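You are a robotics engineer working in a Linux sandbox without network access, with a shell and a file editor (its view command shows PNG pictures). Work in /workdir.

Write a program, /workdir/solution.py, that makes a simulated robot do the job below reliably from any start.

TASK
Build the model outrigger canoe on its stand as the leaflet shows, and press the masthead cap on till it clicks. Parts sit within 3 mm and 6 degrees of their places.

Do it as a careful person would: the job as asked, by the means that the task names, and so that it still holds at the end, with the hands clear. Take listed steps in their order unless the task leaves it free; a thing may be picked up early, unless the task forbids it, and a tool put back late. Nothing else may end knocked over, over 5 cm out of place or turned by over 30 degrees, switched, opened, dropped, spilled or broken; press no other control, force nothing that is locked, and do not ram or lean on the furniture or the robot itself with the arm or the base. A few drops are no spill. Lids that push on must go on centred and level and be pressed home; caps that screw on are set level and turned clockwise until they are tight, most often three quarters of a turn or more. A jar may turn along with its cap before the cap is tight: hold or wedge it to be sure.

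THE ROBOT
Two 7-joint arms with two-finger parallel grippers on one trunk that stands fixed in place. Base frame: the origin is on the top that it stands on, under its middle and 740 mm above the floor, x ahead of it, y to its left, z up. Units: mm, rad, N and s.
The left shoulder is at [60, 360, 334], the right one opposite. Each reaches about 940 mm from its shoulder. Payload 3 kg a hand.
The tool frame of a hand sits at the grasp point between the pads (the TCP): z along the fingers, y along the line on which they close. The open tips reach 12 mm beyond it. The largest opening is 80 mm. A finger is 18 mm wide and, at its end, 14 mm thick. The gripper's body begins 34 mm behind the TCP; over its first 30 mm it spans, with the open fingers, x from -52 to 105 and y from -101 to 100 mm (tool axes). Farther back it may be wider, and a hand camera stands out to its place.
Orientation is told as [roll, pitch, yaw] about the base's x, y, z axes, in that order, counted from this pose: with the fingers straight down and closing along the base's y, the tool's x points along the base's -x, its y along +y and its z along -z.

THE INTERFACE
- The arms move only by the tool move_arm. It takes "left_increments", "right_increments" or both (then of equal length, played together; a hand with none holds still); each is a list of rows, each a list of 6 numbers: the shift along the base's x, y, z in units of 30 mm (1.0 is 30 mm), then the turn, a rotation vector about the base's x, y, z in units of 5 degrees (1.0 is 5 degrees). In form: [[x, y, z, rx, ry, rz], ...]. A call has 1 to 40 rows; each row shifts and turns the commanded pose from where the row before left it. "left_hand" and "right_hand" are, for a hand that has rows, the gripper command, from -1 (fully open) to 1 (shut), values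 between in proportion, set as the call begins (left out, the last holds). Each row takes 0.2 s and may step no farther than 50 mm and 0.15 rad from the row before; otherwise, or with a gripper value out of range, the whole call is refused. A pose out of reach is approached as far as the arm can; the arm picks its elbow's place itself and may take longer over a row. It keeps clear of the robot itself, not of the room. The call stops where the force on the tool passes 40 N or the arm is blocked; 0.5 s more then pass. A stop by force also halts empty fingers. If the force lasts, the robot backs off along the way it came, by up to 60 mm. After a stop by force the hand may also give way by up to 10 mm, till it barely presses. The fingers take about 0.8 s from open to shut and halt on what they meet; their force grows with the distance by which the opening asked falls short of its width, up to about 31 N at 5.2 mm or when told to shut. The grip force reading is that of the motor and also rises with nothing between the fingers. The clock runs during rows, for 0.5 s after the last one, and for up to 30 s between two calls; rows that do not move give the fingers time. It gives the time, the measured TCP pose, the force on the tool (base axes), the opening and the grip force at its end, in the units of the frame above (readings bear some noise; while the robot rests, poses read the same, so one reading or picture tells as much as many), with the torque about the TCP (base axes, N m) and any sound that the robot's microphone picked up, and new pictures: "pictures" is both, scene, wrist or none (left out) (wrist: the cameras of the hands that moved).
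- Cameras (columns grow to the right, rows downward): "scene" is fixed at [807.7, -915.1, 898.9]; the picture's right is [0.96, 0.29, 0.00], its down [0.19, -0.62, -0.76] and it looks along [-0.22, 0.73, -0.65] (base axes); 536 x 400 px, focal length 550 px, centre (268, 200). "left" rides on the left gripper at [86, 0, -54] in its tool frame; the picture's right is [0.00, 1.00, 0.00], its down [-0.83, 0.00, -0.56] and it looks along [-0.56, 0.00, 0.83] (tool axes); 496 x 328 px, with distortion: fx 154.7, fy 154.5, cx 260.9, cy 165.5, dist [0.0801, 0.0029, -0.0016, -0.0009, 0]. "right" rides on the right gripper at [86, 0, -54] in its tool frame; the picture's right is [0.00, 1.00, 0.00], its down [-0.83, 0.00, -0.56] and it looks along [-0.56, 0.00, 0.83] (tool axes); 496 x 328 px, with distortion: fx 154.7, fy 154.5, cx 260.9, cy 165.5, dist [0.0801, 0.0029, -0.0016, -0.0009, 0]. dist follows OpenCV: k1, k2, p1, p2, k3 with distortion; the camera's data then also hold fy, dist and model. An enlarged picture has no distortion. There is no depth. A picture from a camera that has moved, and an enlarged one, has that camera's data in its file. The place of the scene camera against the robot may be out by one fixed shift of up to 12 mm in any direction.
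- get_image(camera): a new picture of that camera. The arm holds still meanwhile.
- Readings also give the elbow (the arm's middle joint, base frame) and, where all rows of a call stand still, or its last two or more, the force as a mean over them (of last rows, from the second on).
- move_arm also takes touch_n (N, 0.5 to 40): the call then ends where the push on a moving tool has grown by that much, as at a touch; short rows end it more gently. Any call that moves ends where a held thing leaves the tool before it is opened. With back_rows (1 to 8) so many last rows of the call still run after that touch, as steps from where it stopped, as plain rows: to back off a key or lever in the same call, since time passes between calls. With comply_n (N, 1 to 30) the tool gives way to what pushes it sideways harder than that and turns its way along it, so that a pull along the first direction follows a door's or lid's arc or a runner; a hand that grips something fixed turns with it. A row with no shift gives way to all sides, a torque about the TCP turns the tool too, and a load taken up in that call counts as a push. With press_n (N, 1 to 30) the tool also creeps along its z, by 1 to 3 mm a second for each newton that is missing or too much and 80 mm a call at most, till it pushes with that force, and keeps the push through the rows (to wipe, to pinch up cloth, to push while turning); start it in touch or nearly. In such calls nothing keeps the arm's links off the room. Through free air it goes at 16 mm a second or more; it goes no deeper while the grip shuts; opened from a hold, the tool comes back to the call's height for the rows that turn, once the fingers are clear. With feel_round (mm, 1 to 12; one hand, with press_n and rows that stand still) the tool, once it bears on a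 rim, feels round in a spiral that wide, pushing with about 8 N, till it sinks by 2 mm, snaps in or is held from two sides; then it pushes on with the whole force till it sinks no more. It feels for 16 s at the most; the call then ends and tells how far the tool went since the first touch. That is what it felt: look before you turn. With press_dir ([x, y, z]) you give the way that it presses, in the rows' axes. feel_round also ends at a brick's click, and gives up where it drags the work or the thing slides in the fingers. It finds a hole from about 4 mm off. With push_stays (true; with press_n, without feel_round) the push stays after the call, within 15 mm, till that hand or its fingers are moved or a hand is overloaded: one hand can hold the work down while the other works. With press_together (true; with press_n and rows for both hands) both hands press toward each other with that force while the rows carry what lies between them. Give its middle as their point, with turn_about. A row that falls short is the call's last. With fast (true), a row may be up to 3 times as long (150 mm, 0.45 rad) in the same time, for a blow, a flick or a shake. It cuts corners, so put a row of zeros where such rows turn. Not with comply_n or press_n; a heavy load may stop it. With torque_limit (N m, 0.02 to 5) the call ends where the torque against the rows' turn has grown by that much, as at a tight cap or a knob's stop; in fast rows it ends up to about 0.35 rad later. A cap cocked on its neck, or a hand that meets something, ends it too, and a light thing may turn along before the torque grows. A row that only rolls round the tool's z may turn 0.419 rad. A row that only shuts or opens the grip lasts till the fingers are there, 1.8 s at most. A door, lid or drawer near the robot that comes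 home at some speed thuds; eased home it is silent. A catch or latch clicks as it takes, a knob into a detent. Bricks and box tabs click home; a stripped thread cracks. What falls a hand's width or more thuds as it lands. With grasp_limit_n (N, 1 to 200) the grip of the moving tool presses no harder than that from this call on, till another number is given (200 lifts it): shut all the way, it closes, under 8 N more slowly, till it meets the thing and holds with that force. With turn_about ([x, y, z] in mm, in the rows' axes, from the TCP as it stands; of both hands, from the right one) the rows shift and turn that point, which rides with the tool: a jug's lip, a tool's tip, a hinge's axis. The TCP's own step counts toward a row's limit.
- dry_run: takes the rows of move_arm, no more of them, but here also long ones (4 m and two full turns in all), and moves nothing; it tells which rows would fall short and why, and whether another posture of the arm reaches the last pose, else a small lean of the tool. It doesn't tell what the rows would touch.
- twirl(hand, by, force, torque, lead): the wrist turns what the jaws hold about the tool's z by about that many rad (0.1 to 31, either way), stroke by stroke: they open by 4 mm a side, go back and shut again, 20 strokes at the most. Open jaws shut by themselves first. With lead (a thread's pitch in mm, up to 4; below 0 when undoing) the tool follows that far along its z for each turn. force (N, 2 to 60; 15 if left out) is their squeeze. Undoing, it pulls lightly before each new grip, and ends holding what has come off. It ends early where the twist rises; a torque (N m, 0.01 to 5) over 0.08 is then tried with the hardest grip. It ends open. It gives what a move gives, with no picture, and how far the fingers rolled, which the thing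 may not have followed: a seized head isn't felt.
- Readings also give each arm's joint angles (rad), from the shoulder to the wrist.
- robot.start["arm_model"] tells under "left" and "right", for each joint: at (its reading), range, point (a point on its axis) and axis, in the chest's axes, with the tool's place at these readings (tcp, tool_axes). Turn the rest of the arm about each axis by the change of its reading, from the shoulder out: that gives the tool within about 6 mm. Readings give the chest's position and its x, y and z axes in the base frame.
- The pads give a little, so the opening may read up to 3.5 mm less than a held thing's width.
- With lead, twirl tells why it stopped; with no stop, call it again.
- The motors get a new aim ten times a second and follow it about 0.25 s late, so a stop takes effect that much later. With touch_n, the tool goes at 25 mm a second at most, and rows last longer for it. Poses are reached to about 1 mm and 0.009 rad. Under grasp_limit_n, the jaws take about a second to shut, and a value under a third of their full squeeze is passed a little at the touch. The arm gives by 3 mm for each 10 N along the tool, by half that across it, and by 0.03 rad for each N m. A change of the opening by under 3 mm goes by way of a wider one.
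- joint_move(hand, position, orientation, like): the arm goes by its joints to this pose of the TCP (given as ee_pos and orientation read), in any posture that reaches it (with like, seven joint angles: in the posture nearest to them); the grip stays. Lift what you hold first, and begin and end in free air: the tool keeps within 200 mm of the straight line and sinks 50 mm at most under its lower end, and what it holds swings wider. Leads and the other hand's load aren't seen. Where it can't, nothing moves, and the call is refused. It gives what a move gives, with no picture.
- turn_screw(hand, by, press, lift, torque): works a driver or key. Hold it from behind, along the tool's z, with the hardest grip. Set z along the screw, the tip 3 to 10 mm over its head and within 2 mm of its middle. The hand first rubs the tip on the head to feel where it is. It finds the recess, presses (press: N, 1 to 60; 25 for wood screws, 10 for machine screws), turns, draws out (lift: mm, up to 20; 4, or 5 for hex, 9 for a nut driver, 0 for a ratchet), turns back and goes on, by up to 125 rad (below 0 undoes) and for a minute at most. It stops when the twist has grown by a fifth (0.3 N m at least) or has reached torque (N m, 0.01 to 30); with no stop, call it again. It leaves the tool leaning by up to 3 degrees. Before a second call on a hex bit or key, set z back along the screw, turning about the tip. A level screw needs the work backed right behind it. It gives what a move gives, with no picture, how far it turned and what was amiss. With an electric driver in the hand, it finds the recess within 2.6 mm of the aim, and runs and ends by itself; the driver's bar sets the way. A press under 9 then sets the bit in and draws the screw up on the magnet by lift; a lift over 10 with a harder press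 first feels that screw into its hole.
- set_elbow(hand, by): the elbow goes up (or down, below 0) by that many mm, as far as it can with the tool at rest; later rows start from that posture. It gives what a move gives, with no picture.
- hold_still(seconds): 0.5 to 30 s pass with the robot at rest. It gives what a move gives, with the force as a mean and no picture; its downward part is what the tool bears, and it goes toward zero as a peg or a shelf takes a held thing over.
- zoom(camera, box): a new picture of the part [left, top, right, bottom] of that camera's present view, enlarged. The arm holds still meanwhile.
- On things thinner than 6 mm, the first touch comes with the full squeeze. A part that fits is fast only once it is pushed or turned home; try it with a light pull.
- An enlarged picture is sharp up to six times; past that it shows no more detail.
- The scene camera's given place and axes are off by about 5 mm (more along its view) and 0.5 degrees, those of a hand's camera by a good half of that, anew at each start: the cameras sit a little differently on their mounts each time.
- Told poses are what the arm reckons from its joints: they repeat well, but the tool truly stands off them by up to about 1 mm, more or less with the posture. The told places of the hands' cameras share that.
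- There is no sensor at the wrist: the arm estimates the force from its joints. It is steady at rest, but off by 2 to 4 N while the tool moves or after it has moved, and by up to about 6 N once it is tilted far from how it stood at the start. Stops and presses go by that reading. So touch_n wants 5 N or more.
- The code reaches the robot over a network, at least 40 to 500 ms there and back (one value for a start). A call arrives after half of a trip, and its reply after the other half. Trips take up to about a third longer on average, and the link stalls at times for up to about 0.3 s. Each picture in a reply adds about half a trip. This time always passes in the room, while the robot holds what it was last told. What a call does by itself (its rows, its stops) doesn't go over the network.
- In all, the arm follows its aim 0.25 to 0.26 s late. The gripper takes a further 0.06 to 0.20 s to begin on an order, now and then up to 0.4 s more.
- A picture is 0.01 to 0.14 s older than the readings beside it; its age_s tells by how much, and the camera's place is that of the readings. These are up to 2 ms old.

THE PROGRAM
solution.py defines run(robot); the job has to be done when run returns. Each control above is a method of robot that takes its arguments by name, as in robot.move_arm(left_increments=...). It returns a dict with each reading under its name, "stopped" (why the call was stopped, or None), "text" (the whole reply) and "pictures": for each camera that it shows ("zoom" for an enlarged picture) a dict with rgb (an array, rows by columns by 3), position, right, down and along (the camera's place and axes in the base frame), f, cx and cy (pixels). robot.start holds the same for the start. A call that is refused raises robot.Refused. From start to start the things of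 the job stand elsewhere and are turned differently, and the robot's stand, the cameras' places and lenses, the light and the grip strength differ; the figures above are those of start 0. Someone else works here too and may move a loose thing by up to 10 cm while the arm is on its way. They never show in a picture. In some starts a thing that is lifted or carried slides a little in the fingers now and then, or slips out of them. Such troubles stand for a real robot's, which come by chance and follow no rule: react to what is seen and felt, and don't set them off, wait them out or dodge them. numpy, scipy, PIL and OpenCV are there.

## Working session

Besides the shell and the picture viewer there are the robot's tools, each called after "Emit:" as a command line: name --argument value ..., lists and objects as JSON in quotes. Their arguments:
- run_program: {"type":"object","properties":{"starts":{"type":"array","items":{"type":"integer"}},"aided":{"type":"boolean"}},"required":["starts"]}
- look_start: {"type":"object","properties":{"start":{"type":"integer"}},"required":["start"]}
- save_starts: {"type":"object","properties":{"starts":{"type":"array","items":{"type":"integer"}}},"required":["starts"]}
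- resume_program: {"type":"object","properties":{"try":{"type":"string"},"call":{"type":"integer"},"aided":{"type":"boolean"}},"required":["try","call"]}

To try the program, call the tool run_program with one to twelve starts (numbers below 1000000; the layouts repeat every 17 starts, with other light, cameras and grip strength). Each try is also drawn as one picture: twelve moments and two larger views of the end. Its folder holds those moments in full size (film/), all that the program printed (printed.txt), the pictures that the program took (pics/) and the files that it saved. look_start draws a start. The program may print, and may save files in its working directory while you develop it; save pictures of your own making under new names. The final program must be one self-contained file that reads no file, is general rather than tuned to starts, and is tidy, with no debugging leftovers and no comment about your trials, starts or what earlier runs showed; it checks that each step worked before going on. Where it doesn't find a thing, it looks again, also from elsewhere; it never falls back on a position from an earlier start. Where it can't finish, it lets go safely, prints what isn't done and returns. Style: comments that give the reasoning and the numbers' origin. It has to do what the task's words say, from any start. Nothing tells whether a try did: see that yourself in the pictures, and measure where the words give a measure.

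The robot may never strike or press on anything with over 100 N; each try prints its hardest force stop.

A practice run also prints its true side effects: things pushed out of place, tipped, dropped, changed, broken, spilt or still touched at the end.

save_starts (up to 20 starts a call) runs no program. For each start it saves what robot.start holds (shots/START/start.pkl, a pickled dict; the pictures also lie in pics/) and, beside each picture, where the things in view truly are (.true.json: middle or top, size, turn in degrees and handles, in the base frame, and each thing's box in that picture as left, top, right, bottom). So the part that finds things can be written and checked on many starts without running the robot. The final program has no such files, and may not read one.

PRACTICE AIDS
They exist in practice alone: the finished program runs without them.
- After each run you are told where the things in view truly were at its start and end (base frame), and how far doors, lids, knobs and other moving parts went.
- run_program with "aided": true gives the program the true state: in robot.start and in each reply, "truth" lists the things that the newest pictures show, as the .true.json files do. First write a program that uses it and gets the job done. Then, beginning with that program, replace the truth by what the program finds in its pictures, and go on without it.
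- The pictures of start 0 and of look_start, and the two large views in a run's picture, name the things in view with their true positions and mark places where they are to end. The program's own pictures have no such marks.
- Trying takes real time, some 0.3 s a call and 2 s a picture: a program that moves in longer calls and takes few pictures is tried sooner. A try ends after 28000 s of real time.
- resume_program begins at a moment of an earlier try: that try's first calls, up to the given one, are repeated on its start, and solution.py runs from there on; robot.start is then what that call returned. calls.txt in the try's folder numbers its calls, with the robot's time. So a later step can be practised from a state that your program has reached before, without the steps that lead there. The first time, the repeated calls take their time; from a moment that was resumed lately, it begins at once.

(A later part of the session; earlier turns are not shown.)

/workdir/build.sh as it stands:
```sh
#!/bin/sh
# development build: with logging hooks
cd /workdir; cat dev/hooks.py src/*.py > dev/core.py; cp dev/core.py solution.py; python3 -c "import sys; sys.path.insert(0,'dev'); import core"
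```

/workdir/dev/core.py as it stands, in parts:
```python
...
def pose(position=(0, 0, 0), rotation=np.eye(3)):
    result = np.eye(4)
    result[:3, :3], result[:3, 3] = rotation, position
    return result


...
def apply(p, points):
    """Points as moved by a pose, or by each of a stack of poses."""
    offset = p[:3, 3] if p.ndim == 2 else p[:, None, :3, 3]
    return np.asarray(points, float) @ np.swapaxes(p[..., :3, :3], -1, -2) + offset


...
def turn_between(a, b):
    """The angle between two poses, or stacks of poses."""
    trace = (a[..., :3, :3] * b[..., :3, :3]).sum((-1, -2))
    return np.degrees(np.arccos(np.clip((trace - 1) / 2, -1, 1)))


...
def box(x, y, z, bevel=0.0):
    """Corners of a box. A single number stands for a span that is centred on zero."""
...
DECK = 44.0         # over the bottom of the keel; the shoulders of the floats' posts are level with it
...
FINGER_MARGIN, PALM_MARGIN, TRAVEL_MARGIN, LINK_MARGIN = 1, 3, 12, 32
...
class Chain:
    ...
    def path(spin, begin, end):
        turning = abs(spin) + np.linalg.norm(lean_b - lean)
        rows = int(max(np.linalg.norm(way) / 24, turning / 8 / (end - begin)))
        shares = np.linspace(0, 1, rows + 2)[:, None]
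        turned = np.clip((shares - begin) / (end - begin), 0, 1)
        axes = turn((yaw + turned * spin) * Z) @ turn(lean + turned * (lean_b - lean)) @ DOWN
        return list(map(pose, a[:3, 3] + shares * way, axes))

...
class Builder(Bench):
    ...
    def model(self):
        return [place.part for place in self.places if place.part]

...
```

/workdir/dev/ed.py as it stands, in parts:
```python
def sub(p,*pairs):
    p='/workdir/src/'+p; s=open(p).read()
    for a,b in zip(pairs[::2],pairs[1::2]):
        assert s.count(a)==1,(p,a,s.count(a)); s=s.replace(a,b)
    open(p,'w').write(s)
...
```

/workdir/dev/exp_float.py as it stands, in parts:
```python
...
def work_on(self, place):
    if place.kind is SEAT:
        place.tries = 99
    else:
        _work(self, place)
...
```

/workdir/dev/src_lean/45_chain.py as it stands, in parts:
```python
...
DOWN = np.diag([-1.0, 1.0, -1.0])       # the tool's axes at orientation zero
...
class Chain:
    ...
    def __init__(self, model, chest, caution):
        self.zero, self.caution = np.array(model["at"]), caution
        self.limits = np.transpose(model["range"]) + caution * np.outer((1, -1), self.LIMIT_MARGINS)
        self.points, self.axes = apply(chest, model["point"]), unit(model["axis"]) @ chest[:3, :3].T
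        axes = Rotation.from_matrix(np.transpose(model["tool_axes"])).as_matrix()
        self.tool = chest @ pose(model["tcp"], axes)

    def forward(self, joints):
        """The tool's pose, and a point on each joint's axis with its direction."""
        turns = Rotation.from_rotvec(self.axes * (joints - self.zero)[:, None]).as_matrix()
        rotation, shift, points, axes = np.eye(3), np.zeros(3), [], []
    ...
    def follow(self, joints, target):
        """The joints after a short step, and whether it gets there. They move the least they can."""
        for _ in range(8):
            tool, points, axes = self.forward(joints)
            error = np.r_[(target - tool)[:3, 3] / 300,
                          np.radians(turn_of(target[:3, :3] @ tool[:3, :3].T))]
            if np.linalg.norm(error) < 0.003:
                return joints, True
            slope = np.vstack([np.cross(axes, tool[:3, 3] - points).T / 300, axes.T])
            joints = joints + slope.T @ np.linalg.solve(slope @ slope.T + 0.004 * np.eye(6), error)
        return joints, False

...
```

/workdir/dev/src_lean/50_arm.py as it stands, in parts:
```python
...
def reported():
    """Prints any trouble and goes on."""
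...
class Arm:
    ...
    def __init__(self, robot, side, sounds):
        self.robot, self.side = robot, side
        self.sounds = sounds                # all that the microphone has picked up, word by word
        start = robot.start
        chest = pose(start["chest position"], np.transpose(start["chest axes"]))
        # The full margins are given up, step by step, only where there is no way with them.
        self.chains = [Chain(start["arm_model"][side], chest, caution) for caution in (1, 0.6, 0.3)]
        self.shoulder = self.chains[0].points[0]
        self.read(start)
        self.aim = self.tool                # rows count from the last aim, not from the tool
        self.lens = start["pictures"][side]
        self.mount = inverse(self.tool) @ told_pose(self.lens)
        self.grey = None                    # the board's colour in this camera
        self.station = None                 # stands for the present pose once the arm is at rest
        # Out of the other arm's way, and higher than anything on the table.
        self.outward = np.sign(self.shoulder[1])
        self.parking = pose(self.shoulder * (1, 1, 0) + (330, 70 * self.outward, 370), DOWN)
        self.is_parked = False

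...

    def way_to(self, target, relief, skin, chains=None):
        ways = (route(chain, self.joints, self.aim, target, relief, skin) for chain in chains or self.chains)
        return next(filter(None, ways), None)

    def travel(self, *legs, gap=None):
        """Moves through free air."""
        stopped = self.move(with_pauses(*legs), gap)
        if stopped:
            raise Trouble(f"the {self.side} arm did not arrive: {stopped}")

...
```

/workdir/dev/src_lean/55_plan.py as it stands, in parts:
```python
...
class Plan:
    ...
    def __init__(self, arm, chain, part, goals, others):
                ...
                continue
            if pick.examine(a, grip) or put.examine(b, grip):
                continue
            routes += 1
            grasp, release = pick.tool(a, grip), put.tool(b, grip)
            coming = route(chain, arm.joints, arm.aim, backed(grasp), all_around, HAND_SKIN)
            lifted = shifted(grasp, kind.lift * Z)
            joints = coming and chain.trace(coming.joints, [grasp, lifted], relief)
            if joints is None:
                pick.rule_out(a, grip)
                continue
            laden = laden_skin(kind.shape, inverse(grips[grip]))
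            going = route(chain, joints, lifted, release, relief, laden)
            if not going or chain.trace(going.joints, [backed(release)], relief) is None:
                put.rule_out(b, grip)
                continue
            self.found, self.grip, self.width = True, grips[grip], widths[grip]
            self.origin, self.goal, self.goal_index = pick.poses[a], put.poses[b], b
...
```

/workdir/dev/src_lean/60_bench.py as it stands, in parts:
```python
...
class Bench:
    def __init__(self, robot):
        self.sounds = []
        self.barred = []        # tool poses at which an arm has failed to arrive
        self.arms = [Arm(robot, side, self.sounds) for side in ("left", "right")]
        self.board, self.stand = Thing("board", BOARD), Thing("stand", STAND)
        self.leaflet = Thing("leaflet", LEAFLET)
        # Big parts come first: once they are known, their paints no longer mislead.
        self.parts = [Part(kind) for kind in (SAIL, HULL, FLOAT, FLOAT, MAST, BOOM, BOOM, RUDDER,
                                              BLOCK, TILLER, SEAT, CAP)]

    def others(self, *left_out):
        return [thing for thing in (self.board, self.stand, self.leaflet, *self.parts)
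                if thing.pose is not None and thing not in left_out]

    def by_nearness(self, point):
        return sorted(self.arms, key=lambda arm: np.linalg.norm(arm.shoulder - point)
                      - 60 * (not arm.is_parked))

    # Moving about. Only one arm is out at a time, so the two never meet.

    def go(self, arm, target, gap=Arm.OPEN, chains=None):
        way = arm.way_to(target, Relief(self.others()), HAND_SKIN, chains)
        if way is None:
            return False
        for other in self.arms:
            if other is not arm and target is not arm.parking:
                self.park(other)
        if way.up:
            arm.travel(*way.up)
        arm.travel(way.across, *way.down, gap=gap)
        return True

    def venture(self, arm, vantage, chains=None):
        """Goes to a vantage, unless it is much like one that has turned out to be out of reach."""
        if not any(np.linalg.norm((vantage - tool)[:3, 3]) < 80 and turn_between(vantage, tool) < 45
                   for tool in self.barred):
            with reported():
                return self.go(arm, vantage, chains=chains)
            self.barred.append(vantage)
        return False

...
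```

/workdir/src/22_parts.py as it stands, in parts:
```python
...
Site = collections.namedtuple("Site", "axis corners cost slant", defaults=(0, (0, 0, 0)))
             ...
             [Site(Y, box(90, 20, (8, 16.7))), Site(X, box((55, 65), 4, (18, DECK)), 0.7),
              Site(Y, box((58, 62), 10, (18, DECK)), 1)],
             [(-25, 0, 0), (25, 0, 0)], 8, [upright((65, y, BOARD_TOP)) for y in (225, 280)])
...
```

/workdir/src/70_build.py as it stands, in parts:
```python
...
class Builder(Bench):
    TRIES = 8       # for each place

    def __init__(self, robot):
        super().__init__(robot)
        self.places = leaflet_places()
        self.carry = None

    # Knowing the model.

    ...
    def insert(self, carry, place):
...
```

```bash
cd /workdir; python3 - <<'E'
import sys; sys.path.insert(0,'dev')
from ed import *
sub('22_parts.py','''              Site(Y, box((58, 62), 10, (18, DECK)), 1)],''','''              Site(Y, box((58, 62), 10, (18, DECK)), 1), Site(Z, box(47, 9.6, (0, 16.7)), 0.5)],''')
sub('70_build.py','TRIES = 8       # for each place','TRIES = 12      # for each place')
E
./build.sh
sed -e 's/^    elif kind is FLOAT and angle.*$//' -e 's/^    if kind is FLOAT and abs(part.pose.*$//' /tmp/t17.py > /tmp/t19.py
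(timeout 500 python3 /tmp/t19.py float 2 400 v 2>&1 | tail -n 100 > /tmp/o1.txt &
timeout 500 python3 /tmp/t19.py hull 2 400 v 2>&1 | tail -n 100 > /tmp/o2.txt; wait); grep -vE " a?ok " /tmp/o1.txt /tmp/o2.txt | cut -c1-200
```

```text
/tmp/o1.txt:14 [ 79. 163.  30.] up [-0.1  1.  -0.1] STUCK 13
/tmp/o1.txt:16 [ 72. 190.  31.] up [0.  0.9 0.4] a2.0 a3.3 1.2 aaok 14
/tmp/o1.txt:13 [  8. 168.  58.] up [ 0.3  0.9 -0.3] a1.2 a2.2 a3.3 1.9 aaaok 13
/tmp/o1.txt:5 [141. 304.  22.] up [0. 1. 0.] a2.3 a2.3 6.4 aaok 24
/tmp/o1.txt:1 [ 64. 192.  33.] up [-0.2  1.  -0.1] a1.0 a5.1 2.4 aaok 13
/tmp/o1.txt:8 [131.  67.  47.] up [0.5 0.9 0.1] a1.1 a4.8 2.0 aaok 10
/tmp/o1.txt:13 [ 41. 263.  32.] up [0.  1.  0.1] a1.5 a3.8 3.9 aaok 7
/tmp/o1.txt:9 [111. 109.  54.] up [ 0.4  0.9 -0.3] a1.1 a3.2 a3.3 1.2 aaaok 12
/tmp/o1.txt:10 [86. 71. 65.] up [ 0.3  0.6 -0.8] a2.1 a2.2 3.9 aaok 8
/tmp/o1.txt:16 [ 52. 182.  33.] up [0.1 1.  0. ] a1.9 a2.8 6.4 aaok 7
/tmp/o1.txt:4 [ 80. 304.  26.] up [-0.1  1.  -0.2] STUCK 10
/tmp/o1.txt:14 [104.  53.  63.] up [ 0.4  0.9 -0.3] a1.2 a2.2 a3.3 1.2 aaaok 16
/tmp/o1.txt:16 [103. 120.  31.] up [-0.   1.  -0.1] a2.3 a3.3 1.2 aaok 15
/tmp/o1.txt:14 [ 37. 225.  57.] up [ 0.5  0.8 -0.2] a1.1 a2.2 a3.3 1.2 aaaok 13
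/tmp/o1.txt:1 [106. 251.  32.] up [-0.2  1.  -0.1] a2.9 a2.7 a2.1 6.4 aaaok 24
/tmp/o1.txt:8 [109. 219.  31.] up [-0.  -0.9  0.5] a2.6 a5.5 1.1 aaok 19
/tmp/o1.txt:3 [146.  38.  41.] up [-0.4  0.9 -0.2] a2.6 a2.4 a2.0 3.9 aaaok 27
/tmp/o1.txt:1 [ 91. 358.  18.] up [0.  0.9 0.4] a2.4 a2.7 a2.1 6.4 aaaok 20
/tmp/o1.txt:13 [ -2. 253.  31.] up [0.1 1.  0. ] a1.5 a2.2 a3.3 1.9 aaaok 11
/tmp/o1.txt:1 [127. 206.  33.] up [-0.2  0.9 -0.2] a3.6 a2.6 3.9 aaok 8
/tmp/o1.txt:4 [ 56. 233.  38.] up [0.2 1.  0.2] a2.3 a3.3 1.1 aaok 9
/tmp/o1.txt:7 [ 52. 117.  61.] up [ 0.4  0.3 -0.9] STUCK 7
/tmp/o1.txt:[('STUCK', 3), ('aaaok', 8), ('aaok', 11), ('aok', 14), ('ok', 16)]
/tmp/o2.txt:14 [-47. -66.  42.] up [ 0.   0.2 -1. ] a1.3 a0.4 aaSTUCK 5
/tmp/o2.txt:16 [-58. -84.  50.] up [-0.1 -0.5 -0.9] a2.2 a0.2 a1.7 a0.2 aaaaSTUCK 20
/tmp/o2.txt:7 [  1. -12.  48.] up [-0.   0.5 -0.9] STUCK 3
/tmp/o2.txt:13 [-72. -35.  41.] up [ 0.1 -0.6 -0.8] STUCK 3
/tmp/o2.txt:3 [-11. -86.  46.] up [-0.   0.5 -0.9] STUCK 3
/tmp/o2.txt:5 [-97.   2.  37.] up [ 0.   0.5 -0.8] STUCK 4
/tmp/o2.txt:4 [ 16. -42.  50.] up [-0.  -0.3 -1. ] a0.5 a0.4 aaSTUCK 6
/tmp/o2.txt:7 [ 22. -28.  50.] up [-0.  -0.2 -1. ] a0.8 a0.9 a0.4 a0.4 aaaaSTUCK 18
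/tmp/o2.txt:9 [-151.  -52.   37.] up [ 0.  -0.3 -0.9] STUCK 3
/tmp/o2.txt:8 [-48. -76.  45.] up [-0.1 -0.3 -0.9] a0.4 a1.1 a0.4 a1.7 aaaaSTUCK 17
/tmp/o2.txt:1 [-64.  -8.  43.] up [ 0.1  0.6 -0.8] STUCK 3
/tmp/o2.txt:8 [  9. -52.  48.] up [ 0.   0.2 -1. ] a0.3 a1.7 a0.4 a1.1 aaaaSTUCK 17
/tmp/o2.txt:13 [-40. -37.  47.] up [ 0.1  0.1 -1. ] a0.7 a0.4 a1.7 a0.4 aaaaSTUCK 18
/tmp/o2.txt:13 [-24.  -7.  50.] up [-0.   0.3 -1. ] a0.8 a0.2 a1.9 a1.1 aaaaSTUCK 16
/tmp/o2.txt:9 [-3.  0. 49.] up [-0.  -0.2 -1. ] a0.6 a0.2 a1.4 a1.0 aaaaSTUCK 15
/tmp/o2.txt:6 [ 5.  2. 47.] up [-0.  -0.5 -0.9] STUCK 3
/tmp/o2.txt:15 [-88. -86.  41.] up [-0.  -0.6 -0.8] STUCK 3
/tmp/o2.txt:12 [-125.  -27.   40.] up [-0.  -0.7 -0.7] STUCK 2
/tmp/o2.txt:10 [-16.  22.  49.] up [-0.  -0.5 -0.9] STUCK 3
/tmp/o2.txt:16 [-61.  10.  49.] up [ 0.1  0.7 -0.7] STUCK 3
/tmp/o2.txt:2 [ 79. -26.  50.] up [-0.   0.3 -1. ] a1.8 a0.4 a1.8 aaaSTUCK 9
/tmp/o2.txt:2 [-53.  -1.  50.] up [ 0.   0.6 -0.8] STUCK 2
/tmp/o2.txt:4 [-124.   -9.   38.] up [ 0.   0.5 -0.9] STUCK 2
/tmp/o2.txt:14 [  4. -12.  51.] up [ 0.  -0.3 -0.9] a0.7 a0.4 aaSTUCK 5
/tmp/o2.txt:16 [-22. -60.  45.] up [ 0.1 -0.3 -0.9] a1.2 a0.2 a1.7 a0.2 aaaaSTUCK 17
/tmp/o2.txt:14 [-101.  -82.   38.] up [ 0.  -0.6 -0.8] STUCK 3
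/tmp/o2.txt:1 [-40. -47.  47.] up [ 0.  -0.4 -0.9] STUCK 3
/tmp/o2.txt:4 [-23.  33.  47.] up [-0.1 -0.  -1. ] a0.3 a0.4 aaSTUCK 6
/tmp/o2.txt:14 [30. 14. 50.] up [-0.   0.2 -1. ] a1.2 a0.4 aaSTUCK 6
/tmp/o2.txt:13 [-100.  -42.   39.] up [ 0.  -0.3 -1. ] a2.5 a0.4 a1.7 a0.4 aaaaSTUCK 17
/tmp/o2.txt:3 [ 43. -27.  50.] up [ 0.   0.5 -0.9] STUCK 3
/tmp/o2.txt:1 [-74. -54.  51.] up [-0.  -0.9 -0.5] a3.3 a4.8 0.7 aaok 5
/tmp/o2.txt:13 [ -83. -140.   38.] up [ 0.  -0.6 -0.8] STUCK 3
/tmp/o2.txt:1 [ 3.  9. 48.] up [-0.   0.5 -0.9] STUCK 3
/tmp/o2.txt:4 [-136.  -55.   39.] up [ 0.   0.3 -1. ] a1.0 a0.4 aaSTUCK 6
/tmp/o2.txt:7 [-32.   9.  47.] up [ 0.1  0.1 -1. ] a1.1 a0.9 a0.4 a0.4 aaaaSTUCK 20
/tmp/o2.txt:0 [-25.  10.  49.] up [-0.  -0.5 -0.9] STUCK 0
/tmp/o2.txt:12 [ 66. -32.  50.] up [-0.1 -0.  -1. ] a0.2 a0.4 aaSTUCK 6
/tmp/o2.txt:5 [-80. -49.  40.] up [ 0.   0.4 -0.9] STUCK 5
/tmp/o2.txt:13 [-20. -52.  46.] up [ 0.1 -0.3 -0.9] a2.6 a0.2 a1.9 a1.1 aaaaSTUCK 17
/tmp/o2.txt:5 [-80.  13.  45.] up [-0.1  0.  -1. ] a0.3 a2.3 a3.4 aaaSTUCK 27
/tmp/o2.txt:12 [-73. -24.  54.] up [-0.  -0.4 -0.9] a0.6 a0.4 aaSTUCK 5
/tmp/o2.txt:3 [55.  4. 50.] up [-0.  -0.3 -0.9] a1.4 a0.4 a0.4 aaaSTUCK 10
/tmp/o2.txt:11 [-24. -61.  46.] up [ 0.1  0.3 -1. ] a0.3 a0.2 a1.9 a1.1 aaaaSTUCK 15
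/tmp/o2.txt:11 [-47. -45.  42.] up [ 0.   0.7 -0.7] STUCK 3
/tmp/o2.txt:[('STUCK', 21), ('aaSTUCK', 8), ('aaaSTUCK', 3), ('aaaaSTUCK', 12), ('aaok', 1), ('aok', 4), ('ok', 51)]
```

```bash
cd /workdir; sed -i 's/if place.kind is SEAT:/if place.kind is BOOM:/' dev/exp_float.py; cat dev/core.py dev/exp_float.py > solution.py; python3 -c "import solution"
```

```text
(no output)
```

Emit:
run_program --starts '[1,14,5,9,4,7]' --aided true

```text
start 1: the program ran to its end; ended at 562 s after 348 calls; force stops 0; side effects: none; picture: runs/027_start1/film.png
truly, at the start (base frame, mm): canoe hull middle [435.0, -97.0, 42.0], turned 90.0 degrees; outrigger float middle [620.0, 185.0, 41.0], turned 180.0 degrees; cross boom middle [625.0, -295.0, 24.0], turned 180.0 degrees; outrigger float middle [612.0, 336.0, 29.0], turned -4.0 degrees; cross boom middle [625.0, -345.0, 24.0], turned 180.0 degrees; mast block middle [450.0, -385.0, 21.0], turned -147.0 degrees; stern seat middle [370.0, -352.0, 12.0], turned 113.0 degrees; canoe rudder middle [425.0, -315.0, 51.0], turned 90.0 degrees; canoe tiller middle [685.0, -200.0, 26.0], turned 90.0 degrees; canoe mast middle [625.0, 292.0, 93.0], turned 90.0 degrees; lateen sail middle [437.0, 205.0, 112.0], turned 90.0 degrees; masthead cap middle [538.0, 236.0, 21.0], turned 125.0 degrees; model stand middle [610.0, -40.0, 33.0], turned 90.0 degrees; canoe work board middle [555.0, -40.0, 66.0], turned 90.0 degrees; canoe leaflet middle [248.0, 1.0, 133.0], turned 88.0 degrees
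truly, at the end (base frame, mm): canoe hull middle [610.0, -37.0, 54.0], turned 90.0 degrees; outrigger float middle [690.0, -40.0, 53.0], turned -90.0 degrees; cross boom middle [625.0, -295.0, 24.0], turned 180.0 degrees; outrigger float middle [531.0, -40.0, 53.0], turned -90.0 degrees; cross boom middle [625.0, -345.0, 24.0], turned 180.0 degrees; mast block middle [450.0, -385.0, 21.0], turned -147.0 degrees; stern seat middle [370.0, -352.0, 12.0], turned 113.0 degrees; canoe rudder middle [425.0, -315.0, 51.0], turned 90.0 degrees; canoe tiller middle [685.0, -200.0, 26.0], turned 90.0 degrees; canoe mast middle [625.0, 292.0, 93.0], turned 90.0 degrees; lateen sail middle [437.0, 205.0, 112.0], turned 90.0 degrees; masthead cap middle [538.0, 236.0, 21.0], turned 125.0 degrees
the float has slipped out of the fingers
the float has slipped out of the fingers
Not done, or not seen to be right: boom, boom, seat, mast block, rudder, tiller, mast, sail, cap

start 14: the program ran to its end; ended at 724 s after 427 calls; force stops 0; side effects: none; picture: runs/027_start14/film.png
truly, at the start (base frame, mm): canoe hull middle [406.0, -197.0, 42.0], turned 86.0 degrees; outrigger float middle [620.0, 85.0, 41.0], turned 180.0 degrees; cross boom middle [625.0, -395.0, 24.0], turned 180.0 degrees; outrigger float middle [562.0, 219.0, 41.0], turned 79.0 degrees; cross boom middle [625.0, -445.0, 24.0], turned 180.0 degrees; mast block middle [600.0, -531.0, 9.0], turned -157.0 degrees; stern seat middle [682.0, -510.0, 12.0], turned -9.0 degrees; canoe rudder middle [425.0, -415.0, 51.0], turned 90.0 degrees; canoe tiller middle [685.0, -299.0, 26.0], turned 90.0 degrees; canoe mast middle [625.0, 192.0, 93.0], turned 90.0 degrees; lateen sail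 middle [437.0, 105.0, 112.0], turned 90.0 degrees; masthead cap middle [485.0, 9.0, 21.0], turned -71.0 degrees; model stand middle [610.0, -140.0, 33.0], turned 90.0 degrees; canoe work board middle [555.0, -140.0, 66.0], turned 90.0 degrees; canoe leaflet middle [255.0, -95.0, 133.0], turned 89.0 degrees
truly, at the end (base frame, mm): canoe hull middle [610.0, -137.0, 54.0], turned 90.0 degrees; outrigger float middle [530.0, -140.0, 53.0], turned 90.0 degrees; cross boom middle [625.0, -395.0, 24.0], turned 180.0 degrees; outrigger float middle [690.0, -140.0, 53.0], turned 90.0 degrees; cross boom middle [625.0, -445.0, 24.0], turned 180.0 degrees; mast block middle [600.0, -531.0, 9.0], turned -157.0 degrees; stern seat middle [682.0, -511.0, 12.0], turned -8.0 degrees; canoe rudder middle [425.0, -415.0, 51.0], turned 90.0 degrees; canoe tiller middle [685.0, -300.0, 26.0], turned 90.0 degrees; canoe mast middle [625.0, 192.0, 93.0], turned 90.0 degrees; lateen sail middle [437.0, 105.0, 112.0], turned 90.0 degrees; masthead cap middle [485.0, 9.0, 21.0], turned -71.0 degrees
the float has slipped out of the fingers
no grip on the float suited its place, so it was laid down anew
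no grip on the float suited its place, so it was laid down anew
the float has slipped out of the fingers
Not done, or not seen to be right: boom, boom, seat, mast block, rudder, tiller, mast, sail, cap

start 5: the program ran to its end; ended at 940 s after 436 calls; force stops 0; side effects: none; picture: runs/027_start5/film.png
truly, at the start (base frame, mm): canoe hull middle [435.0, -197.0, 42.0], turned 90.0 degrees; outrigger float middle [392.0, 143.0, 41.0], turned -88.0 degrees; cross boom middle [625.0, -395.0, 24.0], turned 180.0 degrees; outrigger float middle [705.0, 170.0, 41.0], turned 101.0 degrees; cross boom middle [625.0, -445.0, 24.0], turned 180.0 degrees; mast block middle [431.0, -507.0, 19.0], turned 100.0 degrees; stern seat middle [502.0, -333.0, 17.0], turned -111.0 degrees; canoe rudder middle [425.0, -415.0, 51.0], turned 90.0 degrees; canoe tiller middle [685.0, -299.0, 26.0], turned 90.0 degrees; canoe mast middle [625.0, 192.0, 93.0], turned 90.0 degrees; lateen sail middle [437.0, 105.0, 112.0], turned 90.0 degrees; masthead cap middle [488.0, -137.0, 21.0], turned -19.0 degrees; model stand middle [610.0, -140.0, 33.0], turned 90.0 degrees; canoe work board middle [555.0, -140.0, 66.0], turned 90.0 degrees; canoe leaflet middle [250.0, -118.0, 133.0], turned 85.0 degrees
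truly, at the end (base frame, mm): canoe hull middle [610.0, -137.0, 54.0], turned 90.0 degrees; outrigger float middle [530.0, -140.0, 53.0], turned 90.0 degrees; cross boom middle [625.0, -395.0, 24.0], turned -180.0 degrees; outrigger float middle [690.0, -140.0, 53.0], turned 90.0 degrees; cross boom middle [625.0, -445.0, 24.0], turned -180.0 degrees; mast block middle [431.0, -507.0, 19.0], turned 100.0 degrees; stern seat middle [502.0, -333.0, 17.0], turned -111.0 degrees; canoe rudder middle [425.0, -415.0, 51.0], turned 90.0 degrees; canoe tiller middle [685.0, -299.0, 26.0], turned 90.0 degrees; canoe mast middle [625.0, 192.0, 93.0], turned 90.0 degrees; lateen sail middle [437.0, 105.0, 112.0], turned 90.0 degrees; masthead cap middle [498.0, -461.0, 21.0], turned -24.0 degrees; canoe leaflet middle [250.0, -118.0, 133.0], turned 85.0 degrees
the float has slipped out of the fingers
no grip on the float suited its place, so it was laid down anew
no grip on the float suited its place, so it was laid down anew
the float is no longer where it was
Not done, or not seen to be right: boom, boom, seat, mast block, rudder, tiller, mast, sail, cap

start 9: the program ran to its end; ended at 1052 s after 427 calls; force stops 8, the hardest at 49 N; side effects: none; picture: runs/027_start9/film.png
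truly, at the start (base frame, mm): canoe hull middle [435.0, -147.0, 42.0], turned 90.0 degrees; outrigger float middle [620.0, 135.0, 41.0], turned 180.0 degrees; cross boom middle [625.0, -345.0, 24.0], turned 180.0 degrees; outrigger float middle [620.0, 190.0, 41.0], turned 180.0 degrees; cross boom middle [625.0, -395.0, 24.0], turned 180.0 degrees; mast block middle [690.0, -462.0, 18.0], turned -33.0 degrees; stern seat middle [463.0, -460.0, 12.0], turned -97.0 degrees; canoe rudder middle [425.0, -365.0, 51.0], turned 90.0 degrees; canoe tiller middle [685.0, -250.0, 26.0], turned 90.0 degrees; canoe mast middle [625.0, 242.0, 93.0], turned 90.0 degrees; lateen sail middle [437.0, 155.0, 112.0], turned 90.0 degrees; masthead cap middle [684.0, 259.0, 21.0], turned 89.0 degrees; canoe work board middle [555.0, -90.0, 66.0], turned 90.0 degrees; model stand middle [610.0, -90.0, 33.0], turned 90.0 degrees; canoe leaflet middle [262.0, -86.0, 133.0], turned 93.0 degrees
truly, at the end (base frame, mm): canoe hull middle [610.0, -87.0, 54.0], turned 90.0 degrees; outrigger float middle [474.0, -287.0, 22.0], turned -151.0 degrees; cross boom middle [625.0, -345.0, 24.0], turned 180.0 degrees; outrigger float middle [620.0, 190.0, 41.0], turned -180.0 degrees; cross boom middle [625.0, -395.0, 24.0], turned 180.0 degrees; mast block middle [690.0, -462.0, 17.0], turned -33.0 degrees; stern seat middle [463.0, -460.0, 12.0], turned -97.0 degrees; canoe rudder middle [425.0, -365.0, 51.0], turned 90.0 degrees; canoe tiller middle [685.0, -250.0, 26.0], turned 90.0 degrees; canoe mast middle [625.0, 242.0, 93.0], turned 90.0 degrees; lateen sail middle [437.0, 155.0, 112.0], turned 90.0 degrees; masthead cap middle [684.0, 259.0, 21.0], turned 89.0 degrees
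the float has slipped out of the fingers
no grip on the float suited its place, so it was laid down anew
the left arm did not arrive: short by 138 mm and 1 degrees
the left arm did not arrive: stopped in row 31 (left hand): the force on the tool passed its limit at 40 N (the readings are from after the stop) (hand on the other arm); the commanded pose is now the measured one
the float has slipped out of the fingers
the left arm did not arrive: stopped in row 33 (left hand): the force on the tool passed its limit at 41 N (the readings are from after the stop) (hand on the other arm); the commanded pose is now the measured one
the left arm did not arrive: stopped in row 33 (right hand): the force on the tool passed its limit at 49 N (the readings are from after the stop) (hand on the other arm); the commanded pose is now the measured one
the left arm did not arrive: stopped in row 33 (right hand): the force on the tool passed its limit at 40 N (the readings are from after the stop) (hand on the other arm); the commanded pose is now the measured one
the left arm did not arrive: stopped in row 33 (left hand): the force on the tool passed its limit at 42 N (the readings are from after the stop) (hand on the other arm); the commanded pose is now the measured one
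the left arm did not arrive: stopped in row 33 (left hand): the force on the tool passed its limit at 43 N (the readings are from after the stop) (hand on the other arm); the commanded pose is now the measured one
the left arm did not arrive: stopped in row 33 (left hand): the force on the tool passed its limit at 43 N (the readings are from after the stop) (hand on the other arm); the commanded pose is now the measured one
the left arm did not arrive: stopped in row 33 (left hand): the force on the tool passed its limit at 40 N (the readings are from after the stop) (hand on the other arm); the commanded pose is now the measured one
Not done, or not seen to be right: float, float, boom, boom, seat, mast block, rudder, tiller, mast, sail, cap

start 4: the program ran to its end; ended at 986 s after 517 calls; force stops 0; side effects: none; picture: runs/027_start4/film.png
truly, at the start (base frame, mm): canoe hull middle [349.0, -147.0, 42.0], turned -87.0 degrees; outrigger float middle [570.0, 135.0, 41.0], turned 180.0 degrees; cross boom middle [575.0, -345.0, 24.0], turned 180.0 degrees; outrigger float middle [570.0, 190.0, 41.0], turned 180.0 degrees; cross boom middle [575.0, -395.0, 24.0], turned 180.0 degrees; mast block middle [526.0, -469.0, 16.0], turned -145.0 degrees; stern seat middle [552.0, -291.0, 17.0], turned -55.0 degrees; canoe rudder middle [375.0, -365.0, 51.0], turned 90.0 degrees; canoe tiller middle [635.0, -249.0, 26.0], turned 90.0 degrees; canoe mast middle [575.0, 242.0, 93.0], turned 90.0 degrees; lateen sail middle [387.0, 155.0, 112.0], turned 90.0 degrees; masthead cap middle [434.0, -56.0, 21.0], turned 72.0 degrees; model stand middle [560.0, -90.0, 33.0], turned 90.0 degrees; canoe work board middle [505.0, -90.0, 66.0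], turned 90.0 degrees; canoe leaflet middle [200.0, -90.0, 133.0], turned 90.0 degrees
truly, at the end (base frame, mm): canoe hull middle [560.0, -87.0, 54.0], turned 90.0 degrees; outrigger float middle [640.0, -90.0, 53.0], turned -91.0 degrees; cross boom middle [575.0, -345.0, 24.0], turned -180.0 degrees; outrigger float middle [480.0, -89.0, 53.0], turned -90.0 degrees; cross boom middle [575.0, -395.0, 24.0], turned -180.0 degrees; mast block middle [522.0, -476.0, 15.0], turned -147.0 degrees; stern seat middle [552.0, -291.0, 17.0], turned -55.0 degrees; canoe rudder middle [375.0, -365.0, 51.0], turned 90.0 degrees; canoe tiller middle [635.0, -249.0, 26.0], turned 90.0 degrees; canoe mast middle [575.0, 242.0, 93.0], turned 90.0 degrees; lateen sail middle [387.0, 156.0, 112.0], turned 90.0 degrees; masthead cap middle [449.0, -410.0, 21.0], turned 57.0 degrees
the float has slipped out of the fingers
no grip on the float suited its place, so it was laid down anew
the float has slipped out of the fingers
no grip on the float suited its place, so it was laid down anew
no grip on the float suited its place, so it was laid down anew
the float has slipped out of the fingers
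Not done, or not seen to be right: boom, boom, seat, mast block, rudder, tiller, mast, sail, cap

start 7: the program ran to its end; ended at 830 s after 451 calls; force stops 0; side effects: none; picture: runs/027_start7/film.png
truly, at the start (base frame, mm): canoe hull middle [385.0, -47.0, 42.0], turned 90.0 degrees; outrigger float middle [570.0, 235.0, 41.0], turned 180.0 degrees; cross boom middle [575.0, -245.0, 24.0], turned 180.0 degrees; outrigger float middle [488.0, 355.0, 41.0], turned -108.0 degrees; cross boom middle [575.0, -295.0, 24.0], turned 180.0 degrees; mast block middle [615.0, -362.0, 17.0], turned -19.0 degrees; stern seat middle [364.0, -405.0, 5.0], turned 130.0 degrees; canoe rudder middle [375.0, -265.0, 51.0], turned 90.0 degrees; canoe tiller middle [635.0, -150.0, 26.0], turned 90.0 degrees; canoe mast middle [575.0, 342.0, 93.0], turned 90.0 degrees; lateen sail middle [387.0, 255.0, 112.0], turned 90.0 degrees; masthead cap middle [684.0, -48.0, 9.0], turned -129.0 degrees; model stand middle [560.0, 10.0, 33.0], turned 90.0 degrees; canoe work board middle [505.0, 10.0, 66.0], turned 90.0 degrees; canoe leaflet middle [212.0, -45.0, 133.0], turned 87.0 degrees
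truly, at the end (base frame, mm): canoe hull middle [560.0, 13.0, 54.0], turned 90.0 degrees; outrigger float middle [480.0, 10.0, 53.0], turned 90.0 degrees; cross boom middle [575.0, -245.0, 24.0], turned 180.0 degrees; outrigger float middle [640.0, 10.0, 53.0], turned -90.0 degrees; cross boom middle [575.0, -295.0, 24.0], turned 180.0 degrees; mast block middle [615.0, -362.0, 17.0], turned -19.0 degrees; stern seat middle [364.0, -405.0, 5.0], turned 130.0 degrees; canoe rudder middle [375.0, -265.0, 51.0], turned 90.0 degrees; canoe tiller middle [635.0, -150.0, 26.0], turned 90.0 degrees; canoe mast middle [575.0, 342.0, 93.0], turned 90.0 degrees; lateen sail middle [387.0, 255.0, 112.0], turned 89.0 degrees; masthead cap middle [448.0, -312.0, 21.0], turned -126.0 degrees
the float has slipped out of the fingers
no grip on the float suited its place, so it was laid down anew
the float has slipped out of the fingers
no grip on the float suited its place, so it was laid down anew
no grip on the float suited its place, so it was laid down anew
Not done, or not seen to be right: boom, boom, seat, mast block, rudder, tiller, mast, sail, cap
```

```bash
cd /workdir; grep -nE "=====|TROUBLE|FORCED|^inspect|gripped|^plan|!" runs/027_start9/log.txt | sed -n 8,60p | cut -c1-210
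```

```text
119:inspect hull 0.88 (610.2 -87.2 54.0) (-0.00 -0.00 1.00) (-0.02 -0.21 90.3)
124:===== float 221.90 cpu 70 rss 370
126:inspect float 0.89 (620.1 135.1 40.3) (0.00 0.01 1.00) (-0.77 0.09 -0.27)
128:plan left float cost 1.93 grip (60.0 0.00 33.0) 10.00 26.00 26.00 [-90.27 (-0.09 -0.77 -0.00)] [0.12 (-0.00 -0.01 0.00)] high 128.92 caution 1 legs 1 1 tries 3 90
132:gripped 9.40 10.00 (0.44 -0.41 0.19 0.34 -0.07 -0.27) (1.40 2.20 -0.80)
135:FORCED DROP float (607.7 86.6 124.3)
137:TROUBLE the float has slipped out of the fingers
145:inspect float 0.91 (617.7 66.4 21.1) (0.28 -0.96 -0.01) (90.1 12.6 13.4)
148:inspect float 0.92 (617.8 66.7 21.8) (0.28 -0.96 -0.02) (90.3 12.6 13.3)
169:===== float 334.50 cpu 75 rss 370
171:inspect float 0.92 (617.6 66.9 21.8) (0.28 -0.96 -0.02) (90.4 12.7 13.2)
173:plan right float cost 2.62 grip (23.9 7.67 8.35) 16.70 23.70 32.70 [16.53 (0.98 7.02 0.00)] [30.00 (-0.00 7.50 -0.00)] high 114.04 caution 1 legs 1 1 tries 2 229
174:plan right float cost 2.59 grip (60.0 -8.97 30.4) 10.00 26.00 26.00 [120.00 (0.00 -7.50 -0.00)] [0.09 (0.00 14.0 0.00)] high 100.25 caution 1 legs 1 1 tries 3 88
178:gripped 17.20 16.70 (0.12 0.20 -0.08 0.45 -0.01 0.18) (0.00 -1.60 0.10)
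184:TROUBLE no grip on the float suited its place, so it was laid down anew
185:===== float 411.90 cpu 81 rss 403
187:inspect float 0.93 (482.0 -269.8 21.8) (0.50 -0.86 0.02) (86.7 23.5 23.9)
189:plan left float cost 2.32 grip (60.0 -9.00 30.0) 10.00 26.00 26.00 [-59.68 (0.03 -1.06 -0.00)] [-179.91 (-0.00 -21.5 0.00)] high 118.65 caution 1 legs 1 1 tries 1 60
190:plan left float cost 3.35 grip (60.0 -8.97 29.6) 10.00 26.00 17.00 [120.31 (-0.03 8.56 0.00)] [90.09 (-0.00 29.0 -0.00)] high 241.57 caution 1 legs 1 1 tries 12 153
191:TROUBLE the left arm did not arrive: short by 138 mm and 1 degrees
211:===== float 485.20 cpu 95 rss 406
213:inspect float 0.93 (482.0 -270.1 22.0) (0.50 -0.86 -0.01) (-29.8 110.9 -109.7)
215:plan left float cost 2.40 grip (60.0 -9.00 30.0) 10.00 26.00 26.00 [120.21 (-0.09 -0.63 0.00)] [0.09 (0.00 21.5 0.00)] high 118.73 caution 1 legs 1 1 tries 1 30
216:plan left float cost 3.33 grip (60.0 -8.97 29.6) 10.00 26.00 17.00 [120.20 (-0.09 6.87 -0.00)] [90.09 (-0.00 29.0 -0.00)] high 241.66 caution 1 legs 1 1 tries 7 80
217:   ! 524.80 stopped in row 31 (left hand): the force on the tool passed its limit at 40 N (the readings are from after the None
218:TROUBLE the left arm did not arrive: stopped in row 31 (left hand): the force on the tool passed its limit at 40 N (the readings are from after the stop) (hand on the other arm); the commanded pose is now t
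219:===== float 524.80 cpu 105 rss 406
221:inspect float 0.94 (481.9 -269.9 21.9) (0.50 -0.86 -0.01) (-29.6 111.0 -109.6)
223:plan left float cost 3.90 grip (60.0 -9.00 30.0) 10.00 26.00 26.00 [120.13 (-0.26 -0.62 0.00)] [0.09 (0.00 21.5 0.00)] high 118.73 caution 1 legs 1 1 tries 1 88
224:plan left float cost 4.83 grip (60.0 -8.97 29.6) 10.00 26.00 17.00 [120.11 (-0.26 6.88 -0.00)] [90.09 (-0.00 29.0 -0.00)] high 241.41 caution 1 legs 1 1 tries 11 151
225:plan right float cost 3.97 grip (60.0 -9.00 30.0) 10.00 26.00 20.00 [120.13 (-0.26 -0.62 0.00)] [0.09 (0.00 21.5 0.00)] high 99.63 caution 0.60 legs 1 1 tries 1 85
226:plan right float cost 3.34 grip (60.0 -8.38 39.8) 10.00 26.00 26.00 [0.09 (0.00 -16.0 0.00)] [60.00 (-0.00 52.5 -0.00)] high 116.14 caution 1 legs 1 1 tries 3 9
230:gripped 8.60 10.00 (0.58 -0.02 -0.01 -0.02 0.13 -0.17) (-1.00 -1.80 0.30)
233:   ! 579.90 stopped in row 8 (right hand): the held thing left the tool; the commanded pose is now the measured one None
234:TROUBLE the float has slipped out of the fingers
242:inspect float 0.96 (475.1 -288.0 22.0) (0.50 -0.87 0.02) (86.9 23.2 23.2)
245:inspect float 0.92 (474.8 -288.0 22.0) (0.49 -0.87 0.02) (86.6 22.8 23.3)
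266:===== float 632.20 cpu 122 rss 416
268:inspect float 0.93 (475.0 -288.3 21.8) (0.49 -0.87 -0.01) (88.4 23.1 23.2)
270:plan left float cost 3.53 grip (60.0 -8.97 29.6) 10.00 26.00 17.00 [119.45 (-0.25 6.93 0.00)] [90.09 (-0.00 29.0 -0.00)] high 250.26 caution 1 legs 1 1 tries 1 71
271:plan left float cost 3.53 grip (60.0 -8.97 29.6) 10.00 26.00 17.00 [119.45 (-0.25 6.93 0.00)] [0.09 (0.00 29.0 -0.00)] high 118.63 caution 1 legs 1 1 tries 1 70
272:   ! 669.00 stopped in row 33 (left hand): the force on the tool passed its limit at 41 N (the readings are from after the None
273:TROUBLE the left arm did not arrive: stopped in row 33 (left hand): the force on the tool passed its limit at 41 N (the readings are from after the stop) (hand on the other arm); the commanded pose is now t
293:===== float 707.50 cpu 132 rss 416
295:inspect float 0.92 (475.0 -288.3 21.7) (0.49 -0.87 -0.01) (-29.0 111.6 -109.9)
297:plan left float cost 5.03 grip (60.0 -8.97 29.6) 10.00 26.00 17.00 [119.39 (-0.28 6.69 0.00)] [90.09 (-0.00 29.0 -0.00)] high 250.17 caution 1 legs 1 1 tries 1 71
298:plan left float cost 5.03 grip (60.0 -8.97 29.6) 10.00 26.00 17.00 [119.39 (-0.28 6.69 0.00)] [0.09 (0.00 29.0 -0.00)] high 118.59 caution 1 legs 1 1 tries 1 70
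299:   ! 745.40 stopped in row 33 (right hand): the force on the tool passed its limit at 49 N (the readings are from after th None
300:TROUBLE the left arm did not arrive: stopped in row 33 (right hand): the force on the tool passed its limit at 49 N (the readings are from after the stop) (hand on the other arm); the commanded pose is now 
301:===== float 745.40 cpu 140 rss 416
303:inspect float 0.91 (474.9 -288.2 21.8) (0.49 -0.87 -0.02) (-28.8 111.7 -109.8)
305:plan left float cost 6.53 grip (60.0 -8.97 29.6) 10.00 26.00 17.00 [119.31 (-0.39 6.58 0.00)] [90.09 (-0.00 29.0 -0.00)] high 249.98 caution 1 legs 1 1 tries 1 69
306:plan left float cost 6.53 grip (60.0 -8.97 29.6) 10.00 26.00 17.00 [119.31 (-0.39 6.58 0.00)] [0.09 (0.00 29.0 -0.00)] high 118.59 caution 1 legs 1 1 tries 1 68
```

View /workdir/runs/027_start9/film.png

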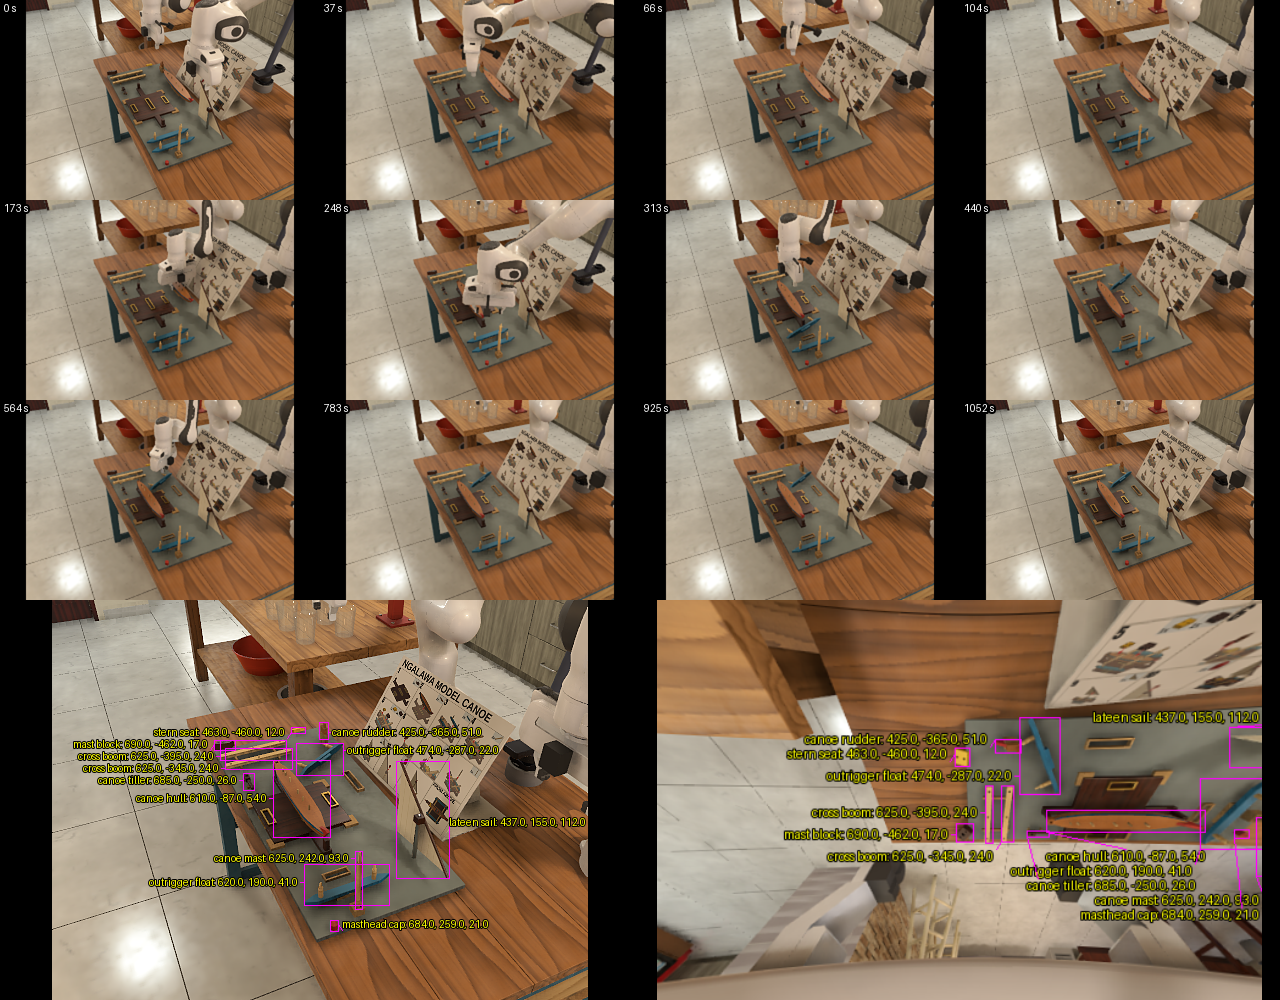

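```bash
cd /workdir; python3 - <<'E'
import sys; sys.path.insert(0,'dev')
from ed import *
sub('45_chain.py','''        self.tool = chest @ pose(model["tcp"], axes)
''','''        self.tool = chest @ pose(model["tcp"], axes)
        # Off to its own side, and higher than anything on the table.
        x, y, _ = self.points[0]
        self.parking = pose((x + 330, y + np.copysign(70, y), 370), DOWN)
''','''        tool, points, axes = self.forward(joints)
        elbow, wrist = points[3], points[4]
''','''        tool, points, axes = self.forward(joints)
        # The other hand is parked in the mirrored place, and each spans up to 120 mm from its axis.
        apart = apply(tool, [-40 * Z, -150 * Z])[:, :2] - self.parking[:2, 3] * (1, -1)
        if np.linalg.norm(apart, axis=1).min() < 2 * 120 + TRAVEL_MARGIN:
            return False
        elbow, wrist = points[3], points[4]
''')
sub('50_arm.py','''        self.shoulder = self.chains[0].points[0]
''','''        self.shoulder, self.parking = self.chains[0].points[0], self.chains[0].parking
        self.outward = np.sign(self.shoulder[1])
''','''        # Out of the other arm's way, and higher than anything on the table.
        self.outward = np.sign(self.shoulder[1])
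        self.parking = pose(self.shoulder * (1, 1, 0) + (330, 70 * self.outward, 370), DOWN)
''','''        self.unreached = []                 # the tool poses at which it has failed to arrive
''','''    def way_to(self''','''    def failures_near(self, tool):
        """How often the arm has failed to arrive at a pose much like this one."""
        return sum(np.linalg.norm((tool - other)[:3, 3]) < 80 and turn_between(tool, other) < 45
                   for other in self.unreached)

    def way_to(self''')
sub('60_bench.py','''        self.barred = []        # tool poses at which an arm has failed to arrive
''','','''    # Moving about. Only one arm is out at a time, so the two never meet.
''','''    # Moving about. While one arm is out, the other is parked.
''','''        if way.up:
            arm.travel(*way.up)
        arm.travel(way.across, *way.down, gap=gap)
        return True
''','''        arm.unreached.append(target)        # till it is there
        if way.up:
            arm.travel(*way.up)
        arm.travel(way.across, *way.down, gap=gap)
        arm.unreached.pop()
        return True
''','''        if not any(np.linalg.norm((vantage - tool)[:3, 3]) < 80 and turn_between(vantage, tool) < 45
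                   for tool in self.barred):
            with reported():
                return self.go(arm, vantage, chains=chains)
            self.barred.append(vantage)
''','''        if not arm.failures_near(vantage):
            with reported():
                return self.go(arm, vantage, chains=chains)
''')
sub('55_plan.py','''            if joints is None:
                pick.rule_out''','''            if joints is None or arm.failures_near(grasp) > 1:
                pick.rule_out''')
E
./build.sh; cat /tmp/t5.py; cat /tmp/smoke.py | head -40
```

```text
exec(open('/tmp/t4.py').read().split("if __name__")[0])
core.log=lambda *a:None
for n in map(int,sys.argv[1:]):
    b=builder(n,0); out=[]
    for place in b.places:
        places=[p for p in b.places if p.kind is place.kind and not p.part]
        part=sorted([p for p in b.loose() if p.kind is place.kind],key=lambda p:abs(p.pose[2,2]-12))[0]; tw=part.kind.twins; s=part.name[-5:]
        if Relief([p for p in b.loose() if p is not part]).room(apply(part.pose,part.shape.skin(400)[0]),0)<-3: s+='(UNDER)'
        for k in range(3):
            pl=b.plan(part,np.concatenate([b.goal(p)@tw for p in places]))
            if pl: s+=f' {pl.cost:.1f}'; break
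            spots=[upright(sp,y) for sp in b.free_spots(part) for y in range(0,360,30)]
            for rest in part.kind.rests:
                q=b.plan(part,spots@part.shape.resting(rest))
                if q: break
            s+=f' aside {q.cost:.1f} lean {angle((q.origin@q.grip)[:3,2],-Z):.0f}' if q else ' STUCK'
            if not q: break
            part.pose=q.goal
        p=places[pl.goal_index//len(tw)] if pl else places[0]
        p.part=part; part.pose=b.goal(p)
        if not pl or k or pl.cost>2.1 or (n,part.kind) in((7,CAP),(11,CAP)) or 'UNDER' in s: out.append(s)
    print(n,'; '.join(out),flush=True)
# runs the whole program against a kinematic stand-in whose pictures are blank and whose fits always agree
exec(open('/tmp/t4.py').read().split("if __name__")[0])
core.dump=lambda *a:None
L=[]; core.log=lambda *a:L.append(' '.join(hooks._f(x) for x in a))
n=int(sys.argv[1]); b=builder(n,0)
class R:
    class Refused(Exception): pass
    def __init__(s): s.t={a.side:a.tool for a in b.arms}; s.j={a.side:a.joints for a in b.arms}; s.j0=dict(s.j); s.g={'left':80,'right':80}; s.clock=0; s.A={a.side:a for a in b.arms}
    def rep(s,**k):
        d=dict(stopped=None,clock=s.clock,text='',**k)
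        for h,t in s.t.items(): d.update({h+'_ee_pos':t[:3,3],h+'_orientation':Rotation.from_matrix(t[:3,:3]@DOWN).as_euler('xyz'),h+'_joint angles':s.j[h],h+'_force':[0,0,0],h+'_finger_gap':s.g[h]})
        return d
    def move_arm(s,**k):
        h='left' if 'left_increments' in k else 'right'; rows=np.array(k[h+'_increments']); assert 1<=len(rows)<=40
        for r in rows:
            assert np.linalg.norm(r[:3])*30<=50 and np.radians(np.linalg.norm(r[3:])*5)<=.15,r
            s.t[h]=pose(s.t[h][:3,3]+30*r[:3],turn(5*r[3:])@s.t[h][:3,:3]); s.j[h],ok=s.A[h].chains[0].follow(s.j[h],s.t[h]); s.clock+=.2
            if not ok or s.A[h].chains[0].spare(s.j[h])<-.05: print('reach',h,s.t[h][:3,3],s.j[h])
        if h+'_hand' in k: s.g[h]=(1-k[h+'_hand'])*40 or b.carry.plan.width-1
        return s.rep(heard='snap' if b.places[10].part else None)
    def hold_still(s,seconds): return s.rep()
    def joint_move(s,hand,position,orientation,like): s.t[hand]=pose(position,DOWN); s.j[hand]=s.j0[hand]; return s.rep()
    def zoom(s,camera,box): return dict(pictures=dict(zoom=dict(rgb=np.full((328,496,3),100),f=150,cx=248,cy=164)))
r=R()
for a in b.arms: a.robot=r; a.grey=np.full(3,100.); a.sounds=b.sounds; a.is_parked=True
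for p in b.parts: p.is_measured=p.kind is not CAP
def fi(s,things,views,others,spread,frame=None,search=True): s.things=things; s.before=[t.pose for t in things]; s.frame=np.eye(4); s.change=np.zeros(6); s.score=.95; s.count=100; np.array(spread,float).reshape(6)
Evidence.worth=lambda s,sh,P:np.full(len(P),.3); Fit.__init__=fi; core.LIMIT_MM=5; core.ways_to_lie=lambda *a:[(0,np.eye(4))]
b.clear_ground(); print([p.kind.name for p in b.build()],r.clock)
for a in b.arms: b.park(a)
print('\n'.join(l[:150] for l in L if 'TROUBLE' in l))
b.places[10].part=None; b.set_right(b.parts[[p.kind for p in b.parts].index(SAIL)],b.places[10]); b.take_stock(b.loose())
```

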